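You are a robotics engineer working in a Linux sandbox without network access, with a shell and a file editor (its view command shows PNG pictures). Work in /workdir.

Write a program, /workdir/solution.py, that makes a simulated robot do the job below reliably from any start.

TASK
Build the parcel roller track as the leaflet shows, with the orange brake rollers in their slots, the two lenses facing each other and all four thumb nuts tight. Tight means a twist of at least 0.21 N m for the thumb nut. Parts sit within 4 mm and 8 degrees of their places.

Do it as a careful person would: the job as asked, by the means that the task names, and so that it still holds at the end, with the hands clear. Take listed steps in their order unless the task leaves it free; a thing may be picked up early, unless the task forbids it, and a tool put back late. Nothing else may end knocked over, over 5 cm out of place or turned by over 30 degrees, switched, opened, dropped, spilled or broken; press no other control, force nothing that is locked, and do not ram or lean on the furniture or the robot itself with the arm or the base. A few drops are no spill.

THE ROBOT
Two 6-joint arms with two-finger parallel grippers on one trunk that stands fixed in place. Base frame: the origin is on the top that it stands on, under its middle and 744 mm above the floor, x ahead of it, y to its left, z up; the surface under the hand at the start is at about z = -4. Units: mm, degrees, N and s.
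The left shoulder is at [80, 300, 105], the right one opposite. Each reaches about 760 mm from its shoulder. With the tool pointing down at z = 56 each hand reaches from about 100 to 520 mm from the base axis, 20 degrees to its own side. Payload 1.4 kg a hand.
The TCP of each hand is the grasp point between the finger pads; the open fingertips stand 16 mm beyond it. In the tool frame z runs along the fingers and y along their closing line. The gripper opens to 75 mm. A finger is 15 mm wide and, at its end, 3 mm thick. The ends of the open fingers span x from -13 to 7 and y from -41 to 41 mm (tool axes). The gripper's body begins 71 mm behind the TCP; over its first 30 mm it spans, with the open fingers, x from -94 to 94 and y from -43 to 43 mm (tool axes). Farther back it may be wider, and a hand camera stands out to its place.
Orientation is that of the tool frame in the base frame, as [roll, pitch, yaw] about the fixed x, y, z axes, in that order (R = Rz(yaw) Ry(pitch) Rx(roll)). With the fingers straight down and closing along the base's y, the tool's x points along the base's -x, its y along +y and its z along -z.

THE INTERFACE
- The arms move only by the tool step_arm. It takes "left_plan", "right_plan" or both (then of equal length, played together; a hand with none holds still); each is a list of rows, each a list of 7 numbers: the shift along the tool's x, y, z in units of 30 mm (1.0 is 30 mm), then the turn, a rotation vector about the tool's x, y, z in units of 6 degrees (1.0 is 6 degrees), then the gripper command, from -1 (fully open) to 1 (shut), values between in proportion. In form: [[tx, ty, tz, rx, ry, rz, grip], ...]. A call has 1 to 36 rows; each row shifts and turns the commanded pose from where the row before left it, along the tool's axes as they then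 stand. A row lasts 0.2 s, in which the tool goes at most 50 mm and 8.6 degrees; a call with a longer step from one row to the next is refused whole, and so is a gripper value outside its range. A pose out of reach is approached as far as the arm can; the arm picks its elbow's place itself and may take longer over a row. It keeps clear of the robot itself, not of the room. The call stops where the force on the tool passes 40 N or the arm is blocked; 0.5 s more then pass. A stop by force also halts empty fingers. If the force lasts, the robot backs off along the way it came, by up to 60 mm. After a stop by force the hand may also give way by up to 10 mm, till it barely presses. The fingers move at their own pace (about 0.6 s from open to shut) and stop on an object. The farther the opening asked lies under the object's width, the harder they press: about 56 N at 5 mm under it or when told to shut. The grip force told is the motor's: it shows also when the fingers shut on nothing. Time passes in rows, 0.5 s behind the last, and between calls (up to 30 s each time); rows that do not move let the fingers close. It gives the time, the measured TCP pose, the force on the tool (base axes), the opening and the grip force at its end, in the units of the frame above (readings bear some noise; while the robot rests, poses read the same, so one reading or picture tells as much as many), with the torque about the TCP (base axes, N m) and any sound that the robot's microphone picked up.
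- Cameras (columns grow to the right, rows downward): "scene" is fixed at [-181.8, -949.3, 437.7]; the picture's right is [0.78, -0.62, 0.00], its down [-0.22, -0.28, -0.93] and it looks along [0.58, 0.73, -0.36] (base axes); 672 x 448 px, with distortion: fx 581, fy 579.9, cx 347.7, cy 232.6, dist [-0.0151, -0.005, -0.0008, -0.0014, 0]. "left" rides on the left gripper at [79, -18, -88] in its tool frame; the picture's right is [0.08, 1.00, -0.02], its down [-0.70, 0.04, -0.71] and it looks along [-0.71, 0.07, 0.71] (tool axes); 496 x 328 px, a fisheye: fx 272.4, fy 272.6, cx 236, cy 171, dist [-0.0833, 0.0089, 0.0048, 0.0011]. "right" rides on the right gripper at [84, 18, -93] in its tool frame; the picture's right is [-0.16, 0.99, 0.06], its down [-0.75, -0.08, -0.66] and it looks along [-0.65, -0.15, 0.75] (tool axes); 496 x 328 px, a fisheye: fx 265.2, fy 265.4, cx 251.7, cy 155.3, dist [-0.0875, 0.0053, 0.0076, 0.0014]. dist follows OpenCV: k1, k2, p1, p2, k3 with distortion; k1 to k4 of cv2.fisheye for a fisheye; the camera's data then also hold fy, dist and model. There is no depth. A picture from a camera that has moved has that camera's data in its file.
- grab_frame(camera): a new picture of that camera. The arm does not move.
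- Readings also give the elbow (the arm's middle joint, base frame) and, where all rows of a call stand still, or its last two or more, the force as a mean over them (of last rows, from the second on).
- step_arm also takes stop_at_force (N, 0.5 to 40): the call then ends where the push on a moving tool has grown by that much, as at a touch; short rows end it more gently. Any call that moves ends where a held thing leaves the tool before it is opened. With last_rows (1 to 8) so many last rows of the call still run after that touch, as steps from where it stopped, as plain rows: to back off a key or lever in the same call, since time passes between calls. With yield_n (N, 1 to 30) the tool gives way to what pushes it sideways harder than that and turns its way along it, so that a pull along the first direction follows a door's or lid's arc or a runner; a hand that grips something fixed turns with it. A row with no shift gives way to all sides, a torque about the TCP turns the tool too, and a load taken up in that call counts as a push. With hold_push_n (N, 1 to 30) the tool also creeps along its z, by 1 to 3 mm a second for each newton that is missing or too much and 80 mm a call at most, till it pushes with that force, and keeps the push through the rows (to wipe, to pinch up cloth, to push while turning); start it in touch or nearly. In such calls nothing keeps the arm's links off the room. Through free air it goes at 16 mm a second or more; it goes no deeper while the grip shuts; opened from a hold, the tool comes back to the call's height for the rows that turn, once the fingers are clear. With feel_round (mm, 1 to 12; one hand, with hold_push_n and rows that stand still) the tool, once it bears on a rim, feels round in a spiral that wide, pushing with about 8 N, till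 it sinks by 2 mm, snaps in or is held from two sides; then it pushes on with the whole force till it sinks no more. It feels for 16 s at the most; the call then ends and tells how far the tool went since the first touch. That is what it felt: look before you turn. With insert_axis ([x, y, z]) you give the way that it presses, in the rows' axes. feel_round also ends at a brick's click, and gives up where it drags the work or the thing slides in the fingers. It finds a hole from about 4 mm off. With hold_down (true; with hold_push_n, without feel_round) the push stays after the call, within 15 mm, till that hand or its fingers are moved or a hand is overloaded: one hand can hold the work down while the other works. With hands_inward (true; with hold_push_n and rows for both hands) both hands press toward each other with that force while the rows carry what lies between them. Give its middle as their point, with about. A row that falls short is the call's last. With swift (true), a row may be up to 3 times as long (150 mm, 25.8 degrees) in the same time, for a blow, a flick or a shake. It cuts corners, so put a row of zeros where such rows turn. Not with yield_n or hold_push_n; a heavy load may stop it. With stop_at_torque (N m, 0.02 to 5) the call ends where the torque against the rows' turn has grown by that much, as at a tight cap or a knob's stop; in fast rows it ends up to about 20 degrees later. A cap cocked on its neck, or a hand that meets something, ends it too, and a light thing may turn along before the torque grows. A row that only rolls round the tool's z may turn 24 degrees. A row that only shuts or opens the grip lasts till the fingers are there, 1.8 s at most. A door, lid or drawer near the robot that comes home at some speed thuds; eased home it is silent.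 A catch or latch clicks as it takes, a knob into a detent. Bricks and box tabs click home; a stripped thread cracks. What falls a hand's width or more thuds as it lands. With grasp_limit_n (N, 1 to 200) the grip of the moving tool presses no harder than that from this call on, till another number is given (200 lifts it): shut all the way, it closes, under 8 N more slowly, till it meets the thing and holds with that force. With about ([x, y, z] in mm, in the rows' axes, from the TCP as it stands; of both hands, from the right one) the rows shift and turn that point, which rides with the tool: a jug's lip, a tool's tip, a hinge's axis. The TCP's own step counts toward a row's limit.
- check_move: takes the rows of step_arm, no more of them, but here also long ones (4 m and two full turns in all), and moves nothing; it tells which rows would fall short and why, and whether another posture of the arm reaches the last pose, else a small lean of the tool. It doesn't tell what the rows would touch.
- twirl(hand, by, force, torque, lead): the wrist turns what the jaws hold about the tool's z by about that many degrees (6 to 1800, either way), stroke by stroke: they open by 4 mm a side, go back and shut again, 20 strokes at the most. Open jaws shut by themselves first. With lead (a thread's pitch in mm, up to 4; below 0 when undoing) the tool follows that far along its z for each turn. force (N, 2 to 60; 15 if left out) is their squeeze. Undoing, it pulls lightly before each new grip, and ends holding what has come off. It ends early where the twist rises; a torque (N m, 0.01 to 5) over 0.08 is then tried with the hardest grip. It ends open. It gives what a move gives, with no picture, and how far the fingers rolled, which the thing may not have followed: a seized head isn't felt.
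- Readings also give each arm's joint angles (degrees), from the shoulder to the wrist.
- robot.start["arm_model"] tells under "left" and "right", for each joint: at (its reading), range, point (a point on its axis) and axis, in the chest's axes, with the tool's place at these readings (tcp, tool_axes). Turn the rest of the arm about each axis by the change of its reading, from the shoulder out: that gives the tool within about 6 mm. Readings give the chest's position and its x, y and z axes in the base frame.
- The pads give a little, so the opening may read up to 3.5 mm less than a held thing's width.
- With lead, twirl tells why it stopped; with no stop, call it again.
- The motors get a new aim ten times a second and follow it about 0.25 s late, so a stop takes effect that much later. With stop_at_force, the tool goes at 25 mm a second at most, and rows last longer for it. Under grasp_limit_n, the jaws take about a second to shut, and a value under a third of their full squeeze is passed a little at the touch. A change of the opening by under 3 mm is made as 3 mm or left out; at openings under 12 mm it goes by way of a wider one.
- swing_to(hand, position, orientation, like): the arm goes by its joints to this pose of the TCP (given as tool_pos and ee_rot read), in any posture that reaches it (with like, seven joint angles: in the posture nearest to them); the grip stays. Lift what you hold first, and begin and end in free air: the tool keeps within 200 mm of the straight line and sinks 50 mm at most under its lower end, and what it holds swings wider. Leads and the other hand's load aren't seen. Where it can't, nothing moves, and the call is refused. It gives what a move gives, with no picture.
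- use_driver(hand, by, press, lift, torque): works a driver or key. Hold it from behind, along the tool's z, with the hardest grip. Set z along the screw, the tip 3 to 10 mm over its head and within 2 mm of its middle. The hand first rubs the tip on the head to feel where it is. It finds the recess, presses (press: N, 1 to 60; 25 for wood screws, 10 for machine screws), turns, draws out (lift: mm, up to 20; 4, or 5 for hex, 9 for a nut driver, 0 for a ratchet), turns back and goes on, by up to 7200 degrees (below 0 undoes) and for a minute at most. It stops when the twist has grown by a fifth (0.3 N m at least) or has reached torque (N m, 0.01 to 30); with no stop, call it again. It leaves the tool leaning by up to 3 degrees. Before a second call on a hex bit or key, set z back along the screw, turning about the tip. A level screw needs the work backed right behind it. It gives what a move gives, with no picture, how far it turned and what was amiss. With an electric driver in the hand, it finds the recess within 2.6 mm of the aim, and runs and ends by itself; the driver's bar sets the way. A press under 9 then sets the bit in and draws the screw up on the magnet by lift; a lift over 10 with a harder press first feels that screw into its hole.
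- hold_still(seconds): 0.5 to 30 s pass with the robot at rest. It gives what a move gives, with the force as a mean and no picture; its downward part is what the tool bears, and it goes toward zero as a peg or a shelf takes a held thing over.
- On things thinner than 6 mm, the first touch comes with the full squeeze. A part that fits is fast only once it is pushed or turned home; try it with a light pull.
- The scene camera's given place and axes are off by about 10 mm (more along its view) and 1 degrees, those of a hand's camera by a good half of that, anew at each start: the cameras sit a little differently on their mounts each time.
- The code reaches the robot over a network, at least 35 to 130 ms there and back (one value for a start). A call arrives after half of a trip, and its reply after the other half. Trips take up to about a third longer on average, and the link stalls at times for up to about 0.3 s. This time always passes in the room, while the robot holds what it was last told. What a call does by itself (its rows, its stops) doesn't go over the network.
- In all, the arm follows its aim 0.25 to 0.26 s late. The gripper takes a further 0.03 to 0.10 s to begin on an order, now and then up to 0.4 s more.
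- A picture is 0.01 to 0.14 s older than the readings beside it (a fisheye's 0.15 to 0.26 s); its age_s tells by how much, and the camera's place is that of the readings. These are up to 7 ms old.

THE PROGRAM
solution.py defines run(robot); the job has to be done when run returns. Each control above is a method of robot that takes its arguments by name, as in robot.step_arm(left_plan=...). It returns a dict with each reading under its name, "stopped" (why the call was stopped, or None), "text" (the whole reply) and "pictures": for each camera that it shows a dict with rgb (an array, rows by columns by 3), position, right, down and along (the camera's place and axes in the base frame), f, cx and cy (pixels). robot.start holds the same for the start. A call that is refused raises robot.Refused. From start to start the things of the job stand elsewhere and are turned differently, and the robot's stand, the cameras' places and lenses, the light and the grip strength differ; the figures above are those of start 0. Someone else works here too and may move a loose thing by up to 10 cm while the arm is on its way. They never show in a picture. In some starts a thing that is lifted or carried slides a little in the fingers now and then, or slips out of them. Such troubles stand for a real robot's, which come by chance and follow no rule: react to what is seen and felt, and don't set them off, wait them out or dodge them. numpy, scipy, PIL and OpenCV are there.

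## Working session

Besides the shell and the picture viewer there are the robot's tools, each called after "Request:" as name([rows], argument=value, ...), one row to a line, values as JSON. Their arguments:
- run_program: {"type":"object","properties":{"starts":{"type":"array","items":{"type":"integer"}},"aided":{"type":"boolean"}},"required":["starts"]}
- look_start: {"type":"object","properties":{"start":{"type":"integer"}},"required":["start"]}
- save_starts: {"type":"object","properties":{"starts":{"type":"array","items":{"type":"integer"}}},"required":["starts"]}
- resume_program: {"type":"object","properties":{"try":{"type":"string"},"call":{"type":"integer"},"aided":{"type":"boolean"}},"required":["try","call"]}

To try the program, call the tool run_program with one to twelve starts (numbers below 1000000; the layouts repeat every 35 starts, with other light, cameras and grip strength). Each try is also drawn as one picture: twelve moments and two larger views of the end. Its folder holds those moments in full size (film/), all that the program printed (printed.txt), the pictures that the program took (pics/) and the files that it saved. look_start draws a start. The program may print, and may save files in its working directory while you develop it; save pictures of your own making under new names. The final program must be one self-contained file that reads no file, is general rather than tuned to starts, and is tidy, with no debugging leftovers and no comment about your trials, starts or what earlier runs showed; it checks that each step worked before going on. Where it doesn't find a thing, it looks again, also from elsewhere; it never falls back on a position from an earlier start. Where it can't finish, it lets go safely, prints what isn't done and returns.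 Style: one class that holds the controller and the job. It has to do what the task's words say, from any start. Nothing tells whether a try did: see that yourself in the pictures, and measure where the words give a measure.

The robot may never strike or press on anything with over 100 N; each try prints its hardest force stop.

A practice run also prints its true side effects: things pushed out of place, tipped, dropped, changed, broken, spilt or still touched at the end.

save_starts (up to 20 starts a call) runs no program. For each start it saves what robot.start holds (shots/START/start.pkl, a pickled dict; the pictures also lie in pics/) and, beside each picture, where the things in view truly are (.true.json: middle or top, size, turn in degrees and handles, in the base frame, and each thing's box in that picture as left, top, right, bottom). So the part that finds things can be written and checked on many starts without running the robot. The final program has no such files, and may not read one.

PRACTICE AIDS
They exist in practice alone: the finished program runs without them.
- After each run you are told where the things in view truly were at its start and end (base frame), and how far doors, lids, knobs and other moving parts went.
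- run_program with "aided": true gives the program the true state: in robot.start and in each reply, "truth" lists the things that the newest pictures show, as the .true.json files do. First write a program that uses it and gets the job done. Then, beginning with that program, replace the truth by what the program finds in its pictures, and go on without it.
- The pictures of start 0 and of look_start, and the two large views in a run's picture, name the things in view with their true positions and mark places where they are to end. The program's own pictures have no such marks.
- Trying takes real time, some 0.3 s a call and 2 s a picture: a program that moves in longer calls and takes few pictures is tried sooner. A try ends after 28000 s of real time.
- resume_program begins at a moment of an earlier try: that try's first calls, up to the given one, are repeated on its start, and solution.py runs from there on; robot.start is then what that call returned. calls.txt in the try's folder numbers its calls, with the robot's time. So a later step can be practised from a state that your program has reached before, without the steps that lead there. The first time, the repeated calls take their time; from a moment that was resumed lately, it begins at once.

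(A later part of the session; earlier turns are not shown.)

```bash
cd /workdir; cat src/30_motion.py src/50_plan.py
```

```text
    # ---- Moving

    @staticmethod
    def tool_reading(reply, hand):
        return pose(reply[hand + "_tool_pos"], Rotation.from_euler("xyz", reply[hand + "_ee_rot"], degrees=True).as_matrix())

    def read(self, hand, tool):
        arm, joints = self.arm[hand], self.joints_for(hand, tool)
        moved = joints - arm.joints
        moved *= np.abs(moved) > 0.06
        arm.joints, arm.sag = joints, SAG * self.torques(hand, joints, WEIGHTS)
        arm.play = np.clip(arm.play + moved / PLAY, -1, 1)
        keep = np.exp(-np.abs(moved).max() / 25 - np.minimum(np.abs(moved) / 2, 0.15))
        self.loosen(arm.slack, SLACK * np.sqrt(1 - keep ** 2), keep)
        arm.fingers.mesh = finger_mesh(round(arm.width))

    def order(self, control, **arguments):
        reply = self.reply = getattr(self.robot, control)(**arguments)
        for hand, arm in self.arm.items():
            arm.width = reply[hand + "_width"]
            self.read(hand, self.tool_reading(reply, hand))
        return reply

    def anchor(self, hand, aim):
        """Sets the commanded pose outright, since it creeps over many rows and is lost at a stop."""
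        self.arm[hand].aim = aim
        with suppress(self.robot.Refused):
            self.order("swing_to", hand=hand, position=aim[:3, 3].tolist(),
                       orientation=Rotation.from_matrix(aim[:3, :3]).as_euler("xyz", degrees=True).tolist())

    def send(self, hand, commands, **options):
        """Commands joint angles one after the other. Tells whether the robot went through them all."""
        arm, rows = self.arm[hand], []
        for goal in self.links(hand, commands)[-1]:
            step = inverse(arm.aim) @ goal
            for left in range(int(max(np.linalg.norm(step[:3, 3]) / 49, np.linalg.norm(rotvec(step[:3, :3])) / 8.4)) + 1, 0, -1):
                step = inverse(arm.aim) @ goal
                step = np.append(step[:3, 3], rotvec(step[:3, :3])) / left
                arm.aim = arm.aim @ nudge(step)
                rows.append([*(step / np.repeat([30, 6], 3)).tolist(), arm.grip])
        for first in range(0, len(rows), 36):
            reply = self.order("step_arm", **{hand + "_plan": rows[first:first + 36]}, **options)
            if reply["stopped"] or "out of reach" in reply["text"]:
                self.anchor(hand, self.tool_reading(reply, hand))
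                return False
        return True

    def follow(self, hand, postures, rest=2, free=True, push=0.0, **options):
        """Goes through true joint angles. While a joint moves, its command runs ahead by what its friction takes.

        In free air it learns that friction. With a push (N) it bears down so hard on the way.
        """
        arm, last, commands = self.arm[hand], self.posture(hand), []
        before, shift = arm.joints, arm.joints - PLAY * arm.play + arm.sag - last
        load = [(6, FITS[arm.held.kind].weight * self.size ** 3, arm.held.local[:3, 3])] if arm.held else []
        way, travel = np.zeros(6), np.zeros(6)
        for joints in postures:
            moving = np.abs(joints - last) > 0.03
            way, travel = np.where(moving, np.sign(joints - last), way), travel + moving * np.abs(joints - last)
            last = np.where(moving, joints, last)
            own, borne = self.torques(hand, last, WEIGHTS), self.torques(hand, last, load)
            neutral = np.where(way, last + shift - SAG * own + PLAY * way, before) - GIVE * borne - 0.03 * own
            lead = way * (FRICTION + DRAG * np.abs(own + borne)) + (way < 0) * arm.trim[0] + (way > 0) * arm.trim[1]
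            commands.append(neutral + lead + GIVE * self.torques(hand, last, [(6, push, (0, 0, 10))]))
        went = self.send(hand, np.array(commands + commands[-1:] * rest + [neutral]), **options)
        arm.play = np.where(travel > 1.5, way, arm.play)
        if went and free:
            trust = np.where(np.abs(arm.joints - before) < 0.06, 0.8, 0.3) * [way < 0, way > 0]
            arm.trim = np.clip(arm.trim + trust * (last - self.posture(hand)), -0.9, 0.9)
        self.note("follow", hand=hand, way=way, travel=travel, lead=commands[-1] - arm.joints, q=arm.joints, err=postures[-1] - self.posture(hand), held=arm.held and arm.held.kind, free=free)  # DEV
        if arm.held and arm.width < FITS[arm.held.kind].width * self.size * 0.75 - 3.5:
            self.lose(arm.held)
        return went

    def miss(self, hand, goal, point):
        """How far a point of the tool has to shift, and the tool to turn, to reach a pose."""
        tool = self.tool(hand)
        return np.append(apply(goal, point) - apply(tool, point), rotvec(goal[:3, :3] @ tool[:3, :3].T))

    def steer(self, hand, goal, point, weights, free=True):
        """A small step toward a pose by as few joints as pays, since each joint that moves adds its jerk."""
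        tool, slopes = self.tool_frame(hand)
        slopes = weights[:, None] * (adjoint(pose(-apply(tool, point))) @ slopes[:, self.arm[hand].slack])
        miss, options = weights * self.miss(hand, goal, point), []
        for used in np.array(list(product((0, 1), repeat=6)))[1:]:
            step = np.linalg.lstsq(slopes * used, miss, rcond=1e-3)[0]
            options.append((np.square(miss - slopes @ step).sum() + np.square(slopes * used * JERK).sum(), step))
        step = min(options, key=lambda option: option[0])[1]
        return self.follow(hand, self.posture(hand) + np.outer([0.6, 1], step), free=free)

    def line(self, start, goal, step):
        shift, turn = goal[:3, 3] - start[:3, 3], rotvec(goal[:3, :3] @ start[:3, :3].T)
        count = int(max(np.linalg.norm(shift), 3 * np.linalg.norm(turn)) / step) + 2
        return np.array([pose(start[:3, 3] + share * shift, rot(share * turn) @ start[:3, :3])
                         for share in np.linspace(0, 1, count + 1)[1:]])

    def glide(self, hand, goal, step=8.0, **manner):
        """Moves the tool along a straight line, as far as the arm reaches."""
        postures = self.posture_for(hand, self.eased(hand, self.line(self.tool(hand), goal, step)))
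        postures = postures[np.cumsum(np.isnan(postures[:, 0])) == 0]
        return len(postures) > 0 and self.follow(hand, postures, **manner)

    # ---- Keeping clear

    @staticmethod
    def camera_points(mount):
        """Points round a hand's camera and along its stalk, in the tool's frame."""
        housing = apply(mount, box((-13, 13), (-13, 13), (-27, 0)))
        return np.vstack([housing, np.linspace(housing.mean(0), (-13, 0, -122), 5)])

    def hand_points(self, hand, opening=None):
        """Points all over the hand in the tool's frame: as it is, with what it holds, or empty and opened as given."""
        arm = self.arm[hand]
        sections = finger_sections(arm.width if opening is None else opening)
        points = [lattice(*zip(*spans), 45) for spans in HULL[6]]
        points.append(self.camera_points(arm.camera.local @ nudge(self.mean[arm.camera.delta])))
        sections = np.concatenate([sections, np.linspace(sections[:, :, 2], sections[:, :, 3], 5, axis=2)[:, :, 1:-1]], 2)
        points.append(np.linspace(sections[:, :-1], sections[:, 1:], 2, endpoint=False).reshape(-1, 3))
        if arm.held is not None and opening is None:
            shape = arm.held.mesh
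            points.append(apply(inverse(self.tool(hand)) @ self.where(arm.held), self.size * lattice(shape.low, shape.high, 36)))
        return np.vstack(points)

    def clearance(self, hand, postures, points=None, skip=(), alone=False, floor=True, limit=40.0):
        """How far the arm and its load stay from everything, for many postures. Alone, it ignores the other arm."""
        arm, points = self.arm[hand], self.hand_points(hand) if points is None else points
        frames = self.stand(hand) @ np.array(self.links(hand, postures))
        own = distance_to(arm.hull[1].mesh, apply(np.linalg.inv(frames[1]) @ frames[6], points)).min(1)
        points = np.hstack([apply(frames[6], points)]
                           + [apply(frames[link], lattice(*zip(*HULL[link][0]), 75)) for link in (2, 3)])
        gaps = np.minimum(points[..., 2] - (self.bench if floor else -np.inf), limit)
        for thing, frame in self.scenery():
            if thing.parent == hand and thing is not arm.hull[-1] or thing in skip or alone and thing.parent == OTHER[hand]:
                continue
            shape, scale = thing.mesh, self.scale_of(thing)
            bounds = apply(frame, box(*zip(shape.low * scale, shape.high * scale)))
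            near = ((points > bounds.min(0) - limit) & (points < bounds.max(0) + limit)).all(2)
            if near.any():
                gaps[near] = np.minimum(gaps[near], scale * distance_to(shape, apply(inverse(frame), points[near]) / scale))
        return np.minimum(gaps.min(1), own)

    def route(self, hand, goal, alone=False):
        """A clear way to a posture: the direct one if it will do, else one that arches over or round."""
        start = self.posture(hand)
        share = np.linspace(0, 1, int(np.abs(goal - start).max() / 7) + 12)[:, None]
        ends = self.clearance(hand, np.array([start, goal]), alone=alone)
        limit = min(self.leeway(hand, start), self.leeway(hand, goal), 0) - 0.01
        for spread in (0, 0.25, 0.5, 0.8, 1.1, 1.5, 1.5, 2, 2, 2.5):
            detours = spread * self.random.normal([0, -12, -12, 0, 0, 0], [8, 10, 12, 12, 8, 10], (10 if spread else 1, 1, 6))
            paths = start + (goal - start) * share ** 2 * (3 - 2 * share) + detours * np.sin(np.pi * share)
            paths = paths[self.leeway(hand, paths).min(1) >= limit]
            if not len(paths):
                continue
            flat = paths.reshape(-1, 6)
            places = self.links(hand, flat)[-1][:, :3, 3].reshape(len(paths), -1, 3)
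            needs = [end - 1 + 0.2 * np.linalg.norm(places - places[:, [k]], axis=2) for k, end in zip((0, -1), ends)]
            clear = (self.clearance(hand, flat, alone=alone).reshape(len(paths), -1) >= np.minimum(np.minimum(*needs), 28)).all(1)
            if clear.any():
                return min(paths[clear], key=lambda path: np.abs(np.diff(path, axis=0)).sum())
        return None

    def travel(self, hand, goal, path=None):
        """Takes the arm to a posture through free air, gathering and losing speed gently."""
        path = self.route(hand, goal) if path is None else path
        if path is None:
            raise Trouble(f"no clear way for the {hand} arm")
        tools = self.links(hand, path)[-1]
        shifts = np.linalg.norm(np.diff(tools[:, :3, 3], axis=0), axis=1)
        turns = np.linalg.norm(rotvec(tools[1:, :3, :3] @ tools[:-1, :3, :3].transpose(0, 2, 1)), axis=1)
        rows = np.append(0, np.cumsum(np.maximum(shifts / 45, turns / 8) + 1e-6))
        marks = rows[-1] * (1 - np.cos(np.linspace(0, np.pi, int(1.6 * rows[-1]) + 4)[1:])) / 2
        if not self.follow(hand, np.column_stack([np.interp(marks, rows, joint) for joint in path.T]), rest=1):
            raise Trouble(f"the {hand} arm was stopped on its way")
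        self.anchor(hand, self.arm[hand].aim)

    def viewpoint(self, hand, target, distance, elevation, bearings):
        """A clear posture for seeing a point about as far off and as steeply as asked, and toward one of some bearings, if any."""
        count, mount = 4000, inverse(self.tool(hand)) @ self.where(self.arm[hand].camera)
        draws = self.random.normal(size=(count, 5)) * 1.3
        azimuths, rolls = self.random.uniform(-180, 180, (2, count))
        sights = Rotation.from_euler("zyz", np.column_stack([rolls, 90 + elevation + 14 * draws[:, 0], azimuths]), degrees=True)
        aside = Rotation.from_euler("xy", draws[:, 1:3] * (3, 8) - (15, 0), degrees=True)
        cameras = np.tile(np.eye(4), (count, 1, 1))
        cameras[:, :3, :3] = (sights * aside).as_matrix()
        cameras[:, :3, 3] = target - sights.apply((0, 0, 1)) * distance * np.exp(0.2 * draws[:, [3]])
        postures = self.posture_for(hand, cameras @ inverse(mount))
        costs = np.square(draws[:, :4]).sum(1) + np.abs(postures - self.posture(hand)).max(1) / 40
        if len(bearings):
            costs += (np.abs(wrap(azimuths[:, None] - bearings)).min(1) / 25) ** 2
        best = np.argsort(costs)[:min(250, np.isfinite(costs).sum())]
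        others = [(thing, frame) for thing, frame in self.scenery() if thing.parent != hand]
        for number in best[self.clearance(hand, postures[best]) >= 35] if len(best) else []:
            back = inverse(cameras[number])
            sight = apply(back, target)
            if self.cast([(thing, back @ frame) for thing, frame in others], unit(sight)[None]).depth[0] > np.linalg.norm(sight) - 45:
                return postures[number]
        return None

    # ---- Choosing grips

    def grips(self, kind):
        """Ways to hold a part, as tool poses in its frame, and how awkward each is."""
        fit, grips, costs = FITS[kind], [], []
        for side, shift, tilt in product(fit.sides, fit.shifts, TILTS):
            turn = rot([0, 0, side]) @ rot([0, 180 + tilt, 0])
            grips.append(pose(self.size * np.array([shift, 0, fit.height]), turn) @ pose([0, 0, fit.depth - FINGER[0][0]]))
            costs.append((tilt / 22) ** 2 + abs(shift) / 9)
        return np.array(grips), np.array(costs)

    def variants(self, kind, taking=False):
        """Turns that leave a part the same, and their costs. When it is taken, the closing fingers may also square it a little."""
        fit, turns, costs = FITS[kind], [], []
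        axis = np.array([kind in ("rail", "bar", "nut"), 0, 1.5 * (kind in BLOCKS)])
        skews = (0, -7, 7, -14, 14) if taking and axis.any() else [0]
        middle = pose([0, 0, fit.height * self.size])
        for yaw, spin, skew in product(fit.yaws, fit.spins, skews):
            turns.append(middle @ pose(turn=rot([0, 0, yaw]) @ rot(skew * axis + [spin, 0, 0])) @ inverse(middle))
            costs.append((spin / 10) ** 2 + (skew / 6) ** 2)
        return np.array(turns), np.array(costs)

    def room(self, hand, part, tools, opening):
        """The gap that an open hand has at tool poses and on the way up from them."""
        points, lifts = self.hand_points(hand, opening), np.array([pose([0, 0, lift]) for lift in (0, 20)])
        postures = self.posture_for(hand, self.eased(hand, lifts[:, None] @ tools)).reshape(-1, 6)
        gaps = self.clearance(hand, postures, points, skip=[part], alone=True, floor=False, limit=12).reshape(2, -1).min(0)
        heights = apply(tools, points)[..., 2] - self.bench - np.interp(points[:, 2], (-60, 16), (5, 0.5))
        return np.where(heights.min(1) > 0, gaps, -1)

    def effort(self, hand, part, tools, rise, spare):
        """How near the arm comes to its limits and to other things at tool poses and above them; infinite where it can't.

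        Poses like those at which a hand has snagged cost more.
        """
        leeway, raised = self.leeway(hand, self.posture_for(hand, tools)), self.eased(hand, pose([0, 0, rise]) @ tools)
        leans = np.degrees(np.linalg.norm(raised[..., 2] - tools[..., 2], axis=-1))
        costs, able = np.full(leeway.shape, np.inf), (leeway > 1.5) & (self.leeway(hand, self.posture_for(hand, raised)) > 1)
        if able.any():
            gaps = self.room(hand, part, tools[able], FITS[part.kind].width * self.size + spare)
            costs[able] = 9 * np.exp(-leeway[able] / 4) + (leans[able] / 2) ** 2 + np.where(gaps > 0, 7 * np.exp(-gaps / 4), np.inf)
        for snag in self.snags:
            costs += 8 * np.exp(-np.square((tools - snag) / [0.5, 0.5, 0.5, 30]).sum((-2, -1)))
        return costs

    def ways(self, part, frame, rise=25.0, spare=8.0, taking=False):
        """For each hand and grip, the least cost of holding a part at a pose, and the variant of the pose that has it."""
        turns, extra = self.variants(part.kind, taking)
        tools = frame @ turns[:, None] @ self.grips(part.kind)[0]
        costs = np.array([self.effort(hand, part, tools, rise, spare) for hand in HANDS]) + extra[:, None]
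        return Record(costs=costs.min(1), turns=turns[costs.argmin(1)])

    def ways_in(self, part, seat):
        return self.ways(part, self.seat_pose(seat), FITS[part.kind].entry * self.size + 10, 3)

    def transfer(self, part, seat, take, put):
        """The best hand and grip for both taking a part and putting it down."""
        grips, awkward = self.grips(part.kind)
        costs = take.costs + put.costs + awkward
        best = np.unravel_index(costs.argmin(), costs.shape)
        return Record(part=part, seat=seat, cost=costs[best], hand=HANDS[best[0]], grip=grips[best[1]], take=take.turns[best],
                      put=put.turns[best], aside=np.eye(4), watchers=[HANDS[best[0]]])

    def spots(self, part):
        """Bare places on the bench, among the kit's own, where a part can be set down."""
        others = [(thing, frame) for thing, frame in self.scenery() if thing is not part]
        points = self.size * lattice(part.mesh.low, part.mesh.high, 20)
        for _ in range(3000):
            place = self.random.dirichlet(np.full(len(self.extent), 0.2)) @ self.extent
            yaw = yaw_of(self.where(self.base)) + self.random.normal(0, 8 if part.kind in ("rail", "bar") else 90)
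            spot = Record(parent=None, local=pose([*place, -part.mesh.low[2] * self.size], rot([0, 0, yaw])))
            there = apply(self.seat_pose(spot), points)
            if place[0] > 110 and all(distance_to(thing.mesh, apply(inverse(frame), there) / self.scale_of(thing)).min() > 25
                                      for thing, frame in others):
                yield spot

    def relay(self, part, take, put, limit):
        """The move to the best place for setting a part down and taking it anew; None if all cost more than a limit."""
        best = None
        for number, spot in enumerate(islice(self.spots(part), 60)):
            there = self.ways(part, self.seat_pose(spot))
            move = self.transfer(part, spot, take, there)
            cost = move.cost + self.transfer(part, None, there, put).cost
            if cost < limit:
                limit, best = cost, move
                best.total = cost  # DEV
            if best and number > 20:
                break
        return best

    def next_move(self, seats):
        """Shares out the loose parts among seats of one kind. Returns the easiest move, which may end at a relay place."""
        parts = self.loose(seats[0].kind)
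        takes = [self.ways(part, self.where(part), taking=True) for part in parts]
        puts = [self.ways_in(parts[0], seat) for seat in seats]
        moves = [[self.transfer(part, seat, take, put) for seat, put in zip(seats, puts)] for part, take in zip(parts, takes)]
        costs = np.minimum([[move.cost for move in row] for row in moves], 30)
        row, column = min(zip(*linear_sum_assignment(costs ** 2)), key=lambda pair: costs[pair])
        move = moves[row][column]
        if move.cost > 16:
            move = self.relay(move.part, takes[row], puts[column], move.cost - 6) or move
        if np.isinf(move.cost):
            raise Trouble(f"no hand can bring the {move.part.kind} to its place")
        return move

    def loose(self, kind):
        return [part for part in self.parts if part.kind == kind and part.parent is None]

    def seats(self, brake_slots):
        """Where the parts go, in the base plate's frame at size 1 and in the leaflet's order."""
        k = KIT
        rollers = [("brake" if slot in brake_slots else "roller",
                    pose([(slot - 3.5) * k.pitch, 0, k.axis], rot([0, 0, 90]))) for slot in range(8)]
        steps = [[("rail", pose([0, y, k.plate])) for y in (k.stud_y, -k.stud_y)],
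                 [seat for seat in rollers if seat[0] == "roller"], [seat for seat in rollers if seat[0] == "brake"],
                 [("bar", pose([0, y, k.plate + 34])) for y in (k.stud_y, -k.stud_y)],
                 [("nut", pose([x, y, k.thread])) for x in (-k.stud_x, k.stud_x) for y in (k.stud_y, -k.stud_y)],
                 [("reflector", pose([k.post_x, k.post_y, k.post_top - FITS["reflector"].entry], rot([0, 0, -90]))),
                  ("sensor", pose([k.post_x, -k.post_y, k.post_top - FITS["sensor"].entry], rot([0, 0, 90]))),
                  ("stop", pose([k.pocket_x, 0, k.plate], rot([0, 0, 90])))]]
        return [[Record(kind=kind, parent=self.base, local=local, part=None, done=False) for kind, local in step] for step in steps]

    def seat_pose(self, seat):
        if seat.parent is None:
            return pose([0, 0, self.bench]) @ seat.local
        return self.where(seat.parent) @ pose(self.size * seat.local[:3, 3], seat.local[:3, :3])
```

```bash
cd /workdir; cat src/40_survey.py
```

```text
    # ---- Finding things

    @contextmanager
    def recalled(self, shot):
        """Thinks the arms back to where they stood for a picture."""
        now = self.stance()
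        self.take_stance(shot.stance)
        yield
        self.take_stance(now)

    def stance(self):
        return [(arm.joints, arm.sag, arm.play, arm.fingers.mesh) for arm in self.arm.values()]

    def take_stance(self, stance):
        for arm, state in zip(self.arm.values(), stance):
            arm.joints, arm.sag, arm.play, arm.fingers.mesh = state
            self.loosen(arm.slack, SLACK, keep=0.0)

    def prepare(self, shots):
        """Notes where the pictures were taken from and which of their pixels the robot and the leaflets leave free."""
        for shot in shots:
            with self.recalled(shot):
                shot.camera = self.where(self.arm[shot.hand].camera)
                blinds = [(thing, frame) for thing, frame in self.stage(shot) if thing.kind == "arm"]
            pixels = np.moveaxis(np.indices(shot.shape)[::-1, 2::4, 2::4], 0, -1)
            hidden = self.cast(blinds, self.rays(shot.lens, pixels).reshape(-1, 3)).thing.reshape(pixels.shape[:2]) >= 0
            hidden = cv2.dilate(hidden.astype(np.float32), np.ones((3, 3)))
            shot.layers["free"] = shot.layers["valid"] * (cv2.resize(hidden, shot.shape[::-1]) < 0.5)

    def gather(self, shots, layer, *grids):
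        """A layer of the pictures at a grid of points over the bench: the least of several grids, near views counting most."""
        total, weights = 0.0, 0.02
        for shot in shots:
            seen = [cv2.transform(grid, (inverse(shot.camera) @ pose([0, 0, self.bench]))[:3]) for grid in grids]
            pixels = [self.project(shot.lens, points) for points in seen]
            free, value = (np.min([self.sample(shot, name, at) for at in pixels], 0) for name in ("free", layer))
            weight = free * (400 ** 2 / np.maximum(np.square(seen[0]).sum(-1), 250 ** 2)) ** 3
            total, weights = total + weight * value, weights + weight
        return (total / weights).astype(np.float32)

    @staticmethod
    def grid(area, level=0.0):
        xs, ys = (np.arange(low, high + CELL / 2, CELL) for low, high in area)
        return np.dstack(np.broadcast_arrays(xs[:, None], ys, level))

    def candidates(self, shots, kind, area, count):
        """The places where a part's cross section best fits the bench as seen from above, each as (fit, pose)."""
        sign, shape = SIGNS[kind], self.meshes[kind]
        seen = self.gather(shots, sign.layer, *(self.grid(area, level * self.size) for level in sign.levels))
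        reach = CELL * int((sign.reach * self.size + 16) / CELL)
        window = self.grid([(-reach, reach)] * 2) / self.size + (0, 0, sign.levels[-1] - sign.lift)
        section = cv2.GaussianBlur((distance_to(shape, window) < 0).astype(np.float32), (0, 0), 0.7)
        best, yaws = np.zeros((2, *seen.shape))
        for yaw in np.arange(0, sign.period, 360 / sign.reach):
            inside = cv2.warpAffine(section, cv2.getRotationMatrix2D([reach / CELL] * 2, yaw, 1), section.shape)
            near = cv2.dilate(inside, cv2.getStructuringElement(cv2.MORPH_ELLIPSE, (9, 9)))
            near /= near.sum()
            inside -= (inside * near).sum()
            spread = cv2.filter2D(seen ** 2, -1, near) - cv2.filter2D(seen, -1, near) ** 2
            fit = cv2.filter2D(seen, -1, inside * near) / np.sqrt((spread + sign.faint ** 2) * (inside ** 2 * near).sum())
            best, yaws = np.maximum(best, fit), np.where(fit > best, yaw, yaws)
        places, found = self.grid(area, sign.lift * self.size), []
        if kind == "stop":
            best *= np.minimum(0.6 + 5 * cv2.blur(self.gather(shots, "orange", places), (17, 17)), 1)
        for part in self.parts:
            if part.parent is None:
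                best[self.covers(part.mesh, self.where(part), self.size, places, 4)] = 0
        for _ in range(count):
            cell = np.unravel_index(best.argmax(), best.shape)
            found.append((best[cell], pose(places[cell], rot([0, 0, yaws[cell]]))))
            best[self.covers(shape, found[-1][1], self.size * np.array([1.8, 1]), places, 16)] = 0
        return found

    @staticmethod
    def covers(shape, frame, scale, points, margin):
        """Which points lie over or under a shape's bounding box."""
        local = apply(inverse(frame), points)[..., :2]
        return ((local > shape.low[:2] * scale - margin) & (local < shape.high[:2] * scale + margin)).all(-1)

    def review(self, shots, thing, most=4):
        """Fits a thing to the stored pictures that show it best. Returns the mean share of its outline that was found."""
        points = apply(self.where(thing), self.scale_of(thing) * lattice(thing.mesh.low, thing.mesh.high, 60))

        def worth(shot):
            seen = apply(inverse(shot.camera), points)
            return (self.sample(shot, "free", self.project(shot.lens, seen)[None]) / np.linalg.norm(seen, axis=1)).sum()

        shares = []
        for shot in sorted(shots, key=worth, reverse=True)[:most]:
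            with self.recalled(shot):
                shares.append(self.match(shot, thing))
        shares = [share for share in shares if share is not None]
        return sum(shares) / (len(shares) + 0.2)

    def find_base(self, shots):
        """Finds the base plate by its arrow, then the kit's size and both arms' calibration from its outline."""
        self.prepare(shots)
        for shot in shots:
            shot.fit, shot.arrow = self.candidates([shot], "base", MIDDLE, 1)[0]
        best = [max((shot for shot in shots if shot.hand == hand), key=lambda shot: shot.fit) for hand in HANDS]
        if min(shot.fit for shot in best) < 0.55:
            raise Trouble("the base plate isn't seen")
        self.base = self.new_thing("base", None, best[0].arrow, [50, 50, 0, 0, 0, 10])
        self.parts.append(self.base)
        for shot in shots:
            if shot in best or shot.fit > 0.8:
                with self.recalled(shot):
                    for end in ([-70, 0, KIT.plate], [70, 0, KIT.plate]):
                        self.sight(shot, self.base, end, apply(inverse(shot.camera) @ pose([0, 0, self.bench]) @ shot.arrow, end))
        start, trials = (self.mean, self.cov), []
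        for size in (0.93, 0.965, 1.0, 1.035, 1.07):
            self.mean, self.cov = start
            self.observe(np.eye(1, len(self.mean)), [size - self.size], [0.012])
            share = sum(self.review([shot for shot in shots if shot.hand == hand], self.base) for hand in HANDS)
            trials.append((share, self.mean, self.cov))
        self.say("sizes", np.array([(trial[0], trial[1][0]) for trial in trials]).ravel())  # DEV
        _, self.mean, self.cov = max(trials, key=lambda trial: trial[0])

    def sight(self, shot, thing, point, ray):
        """Notes that a point of a thing lies on a ray of the camera."""
        seen = apply(inverse(self.where(self.arm[shot.hand].camera)) @ self.where(thing), point)
        across = np.linalg.svd([ray])[2][1:]
        self.observe(across @ adjoint(pose(-seen))[:3] @ self.seen_slopes(shot, thing)[:6], -across @ seen, [4, 4])

    def new_part(self, kind, local):
        return self.new_thing(kind, None, local, self.lying(kind))

    def lying(self, kind, spread=5.0):
        """The doubt in the pose of a part that lies on the bench or in its rack."""
        turn = min(np.degrees(spread / self.meshes[kind].high[0]), SIGNS[kind].period / 8)
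        return [spread, spread, 0.1 * spread * (SIGNS[kind].lift > 0), 0, 0, turn]

    def find(self, shots, kind, area, count):
        """Adds the parts of a kind that the pictures show in an area, up to a given number, and returns them."""
        self.prepare(shots)
        known, trials, found = (self.mean, self.cov, self.parts), [], []
        for fit, local in self.candidates(shots, kind, area, count + 6):
            if fit > 0.3:
                self.parts = self.parts + [self.new_part(kind, local)]
                trials.append((fit * self.review(shots, self.parts[-1]), local))
                trials[-1] += (fit, )  # DEV
                self.mean, self.cov, self.parts = known
        self.trials = trials  # DEV
        for score, local, *_ in sorted(trials, key=lambda trial: -trial[0])[:count]:
            if score > 0.12:
                found.append(self.new_part(kind, local))
                self.parts.append(found[-1])
                self.review(shots, found[-1], most=7)
        return found

    def find_leaflet(self, shots, near):
        """Finds a leaning sheet by its light rim, near a pose. Returns its pose scaled by its width, or None."""
        run, ones = np.linspace(0.04, 0.96, 12), np.ones(12)
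        rim = np.column_stack([np.zeros(48), np.r_[run, run, ones, 0 * ones] - 0.5, np.r_[0 * ones, ones, run, run] * LEAFLET.height])
        outward = np.repeat([[0, 0, -1], [0, 0, 1], [0, 1, 0], [0, -1, 0]], 12, 0)

        def sheet(x, y, yaw, width):
            return pose([x, y, 2], width * rot([0, 0, yaw]) @ rot([0, LEAFLET.lean, 0]))

        guess, spread = [*near[:2, 3], yaw_of(near), 415], np.array([40, 55, 4, 15])
        for gap in np.geomspace(0.04, 0.005, 10):
            trials = guess + spread * self.random.normal(size=(500, 4))
            sheets = np.array([sheet(*trial) for trial in trials])
            inner, outer = (self.gather(shots, "bright", apply(sheets, rim + side * gap * outward)) for side in (-1, 1))
            contrasts = np.clip(inner - outer, -0.3, 0.5).mean(1)
            best = trials[np.argsort(-contrasts)[:30]]
            guess, spread = best.mean(0), 1.2 * best.std(0)
        self.say("leaflet", guess, contrasts.max())  # DEV
        if contrasts.max() < 0.08:
            return None
        corners = apply(sheet(*guess), box([0], (-0.5, 0.5), (0, LEAFLET.height)))
        self.furnish(np.vstack([corners, corners * (1, 1, 0)]))
        return sheet(*guess)

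    def furnish(self, corners, tone="arm"):
        self.furniture.append(Record(kind=tone, parent=None, mesh=mesh([(tone, corners)])))

    def find_leaflets(self, shots):
        """Maps the robot's mast, the leaflet beyond the base plate and any that stands next to it. Returns the first."""
        self.furniture = []
        self.furnish(np.vstack([can(60, (0, 120), sides=8), box((-250, -30), (-30, 30), [500])]))
        self.prepare(shots)
        sheet = self.find_leaflet(shots, self.where(self.base) @ pose([0, 260, 0], rot([0, 0, 90])))
        if sheet is None:
            raise Trouble("the leaflet isn't seen")
        self.find_leaflet(shots, pose(-800 * unit(sheet[:3, 1])) @ sheet)
        return sheet

    def find_racks(self, shots, sheet):
        """Maps the racks under the kit's parts. Any other wood is a rack of other work, whose parts may stand tall."""
        self.prepare(shots)
        places = self.grid(BENCH, 15.0)
        wood = cv2.blur(self.gather(shots, "orange", places), (3, 3)) > 0.09
        apart = wood.copy()
        for part in self.parts:
            frame = self.where(part)
            wood[self.covers(part.mesh, frame, self.size, places, 35)] = False
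            apart[self.covers(part.mesh, frame, self.size, places, 60)] = False
            if part.kind in RACKS:
                (x, y, z), frame[2, 3] = RACKS[part.kind], 0
                self.furnish(apply(frame, self.size * box((-x, x), (-y, y), (0, z))), "wood")
        count, labels = cv2.connectedComponents(wood.astype(np.uint8))
        along = pose(turn=rot([0, 0, yaw_of(sheet)]))
        for label in range(1, count):
            patch = apply(inverse(along), places[labels == label])
            if apart[labels == label].sum() * CELL ** 2 > 300:
                self.furnish(apply(along, box(*zip(patch.min(0) - (22, 100, 15), patch.max(0) + (22, 0, 110)))), "wood")

    def read_leaflet(self, shots, sheet):
        """The slots that the leaflet's view from above gives to the brake rollers, counted along the arrow."""
        xs = np.arange(-200, 201, 2.0)
        strip = apply(sheet, LEAFLET.plan + LEAFLET.scale * np.dstack(np.broadcast_arrays(0, -xs, np.arange(-40, 41, 10)[:, None])))
        blue, orange = (self.gather(shots, layer, strip).mean(0) for layer in ("blue", "orange"))
        blue, orange = blue / max(blue.max(), 0.1), orange / max(orange.max(), 0.1)
        slots = (np.arange(8) - 3.5) * KIT.pitch + np.arange(-30, 31, 2)[:, None]
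        slots = slots[np.interp(slots[..., None] + np.arange(-12, 13, 4), xs, blue + orange).sum((1, 2)).argmax()]
        brakes = np.flatnonzero(np.interp(slots, xs, orange - blue) > 0)
        self.say("slots", slots[0], np.interp(slots, xs, orange - blue))  # DEV
        if len(brakes) != SIGNS["brake"].count:
            raise Trouble("the leaflet can't be read")
        return brakes

    def sweep(self):
        """Pictures of the whole bench from high above."""
        shots = []
        for hand in HANDS:
            self.rest(hand)
        for hand, side in SIDE.items():
            self.set_grip(hand, 2, wait=False)
            for posture in SWEEP * (side, 1, 1, 1, side, side):
                self.travel(hand, posture)
                shots.append(shot := self.snap(hand))
                shot.layers = {name: layer.astype(np.float16) for name, layer in shot.layers.items()}
            self.rest(hand)
        return shots

    def view(self, hands, target, distance, elevation, bearings=(), focus=None):
        """Looks at a point with the first of some hands that can. Returns the picture, or None."""
        for hand in hands:
            posture = self.viewpoint(hand, target, distance, elevation, bearings)
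            if posture is not None and (path := self.route(hand, posture)) is not None:
                self.travel(hand, posture, path)
                return self.look(hand, focus)
        return None

    @staticmethod
    def nearer(point):
        return HANDS if point[1] > 0 else HANDS[::-1]

    def calibrate(self):
        """Looks at the base plate from near by, with the wrists bent many ways."""
        self.cov *= 4
        for hand, side in SIDE.items():
            for x, distance, elevation, azimuth in CLOSE_VIEWS:
                self.view([hand], apply(self.where(self.base), [x * side, 0, 20]), distance, elevation, [azimuth * side])
                self.say("calibrate", hand, self.base.share, self.mean[:2] * (100, 1), np.sqrt(np.diag(self.cov)[:2]) * (100, 1))  # DEV
            self.rest(hand)

    def survey(self):
        """Finds the parts and what stands round them, and reads the leaflet."""
        shots = self.sweep()
        self.find_base(shots)
        brake_slots = self.read_leaflet(shots, sheet := self.find_leaflets(shots))
        for kind, sign in SIGNS.items():
            if kind != "base":
                self.find(shots, kind, BENCH, sign.count)
        self.find_racks(shots, sheet)
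        self.calibrate()
        self.find_racks(shots, self.find_leaflets(shots))
        self.extent = np.array([self.where(part)[:2, 3] for part in self.parts] + [arm.foot[:2] for arm in self.arm.values()])
        self.steps = self.seats(brake_slots)

    def follow_base(self, hand):
        """Judges by the hand's last picture whether the base plate has been moved, and if so, finds it again from above."""

        def share():
            seen = [part for part in self.parts if self.base in (part, part.parent) and part.share is not None]
            return (sum(part.share * part.points for part in seen) + 20) / (sum(part.points for part in seen) + 40)

        self.note("assembly", share=share())  # DEV
        if share() > 0.3:
            return
        self.say("BASE LOST", share())  # DEV
        for bearing in (0, -60, 60, 0):
            if shot := self.view([OTHER[hand]], self.where(self.base)[:3, 3], 380, 60, [bearing]):
                self.rematch(shot, self.base, (0, 4, 10) + (20, 35, 50) * 5)
                self.look(shot.hand)
                self.say("refound", share(), self.mean[self.base.delta])  # DEV
                if share() > 0.45:
                    break
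        raise Trouble("the base plate has been moved")

    def lose(self, part, why="isn't where it should be"):
        """Forgets where a part was thought to be."""
        self.last_seen[part.kind] = self.where(part)[:3, 3]
        self.parts.remove(part)
        if part.parent in HANDS:
            self.arm[part.parent].held = None
        for seat in sum(self.steps, []):
            if seat.part is part:
                seat.part, seat.done = None, False
        raise Trouble(f"the {part.kind} {why}")

    def search_for(self, kind, count):
        """Looks for missing parts: round the place where one was last seen, else all over the bench."""
        if kind in self.last_seen:
            x, y, _ = place = self.last_seen.pop(kind) * (1, 1, 0)
            self.rest(self.nearer(place)[1])
            shots = [self.view(self.nearer(place), place, 330, 70, [azimuth]) for azimuth in (-70, 0, 70)]
            area = [(middle - 330, middle + 330) for middle in (x, y)]
            if any(shots) and self.find([shot for shot in shots if shot], kind, area, count):
                return
        self.find(self.sweep(), kind, BENCH, count)

    def face_lens(self, block):
        """Looks round the sensor or the reflector till its lens's side is known, and turns its model that way."""
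        for distance in (170, 170, 170, 230, 230, 230, 200, 200):
            second, best = np.argsort(block.sides)[-2:]
            if min(block.sides[best], 3) - block.sides[second] > 1.5 and block.sides[best] > -0.4:
                local = block.local @ nudge(self.mean[block.delta]) @ pose(turn=rot([0, 0, 90 * best]))
                self.attach(block, block.parent, local, self.lying(block.kind, 1.0))
                block.sides = np.roll(block.sides, -best)
                return
            frame, side = self.where(block), np.argmax(block.sides + self.random.normal(0, 0.3, 4))
            middle = apply(frame, [0, 0, KIT.lens_z])
            self.view(self.nearer(middle), middle, distance, 40, [yaw_of(frame) + 90 * side + 180], block)
            self.say("lens", side, block.share, block.sides)  # DEV
```

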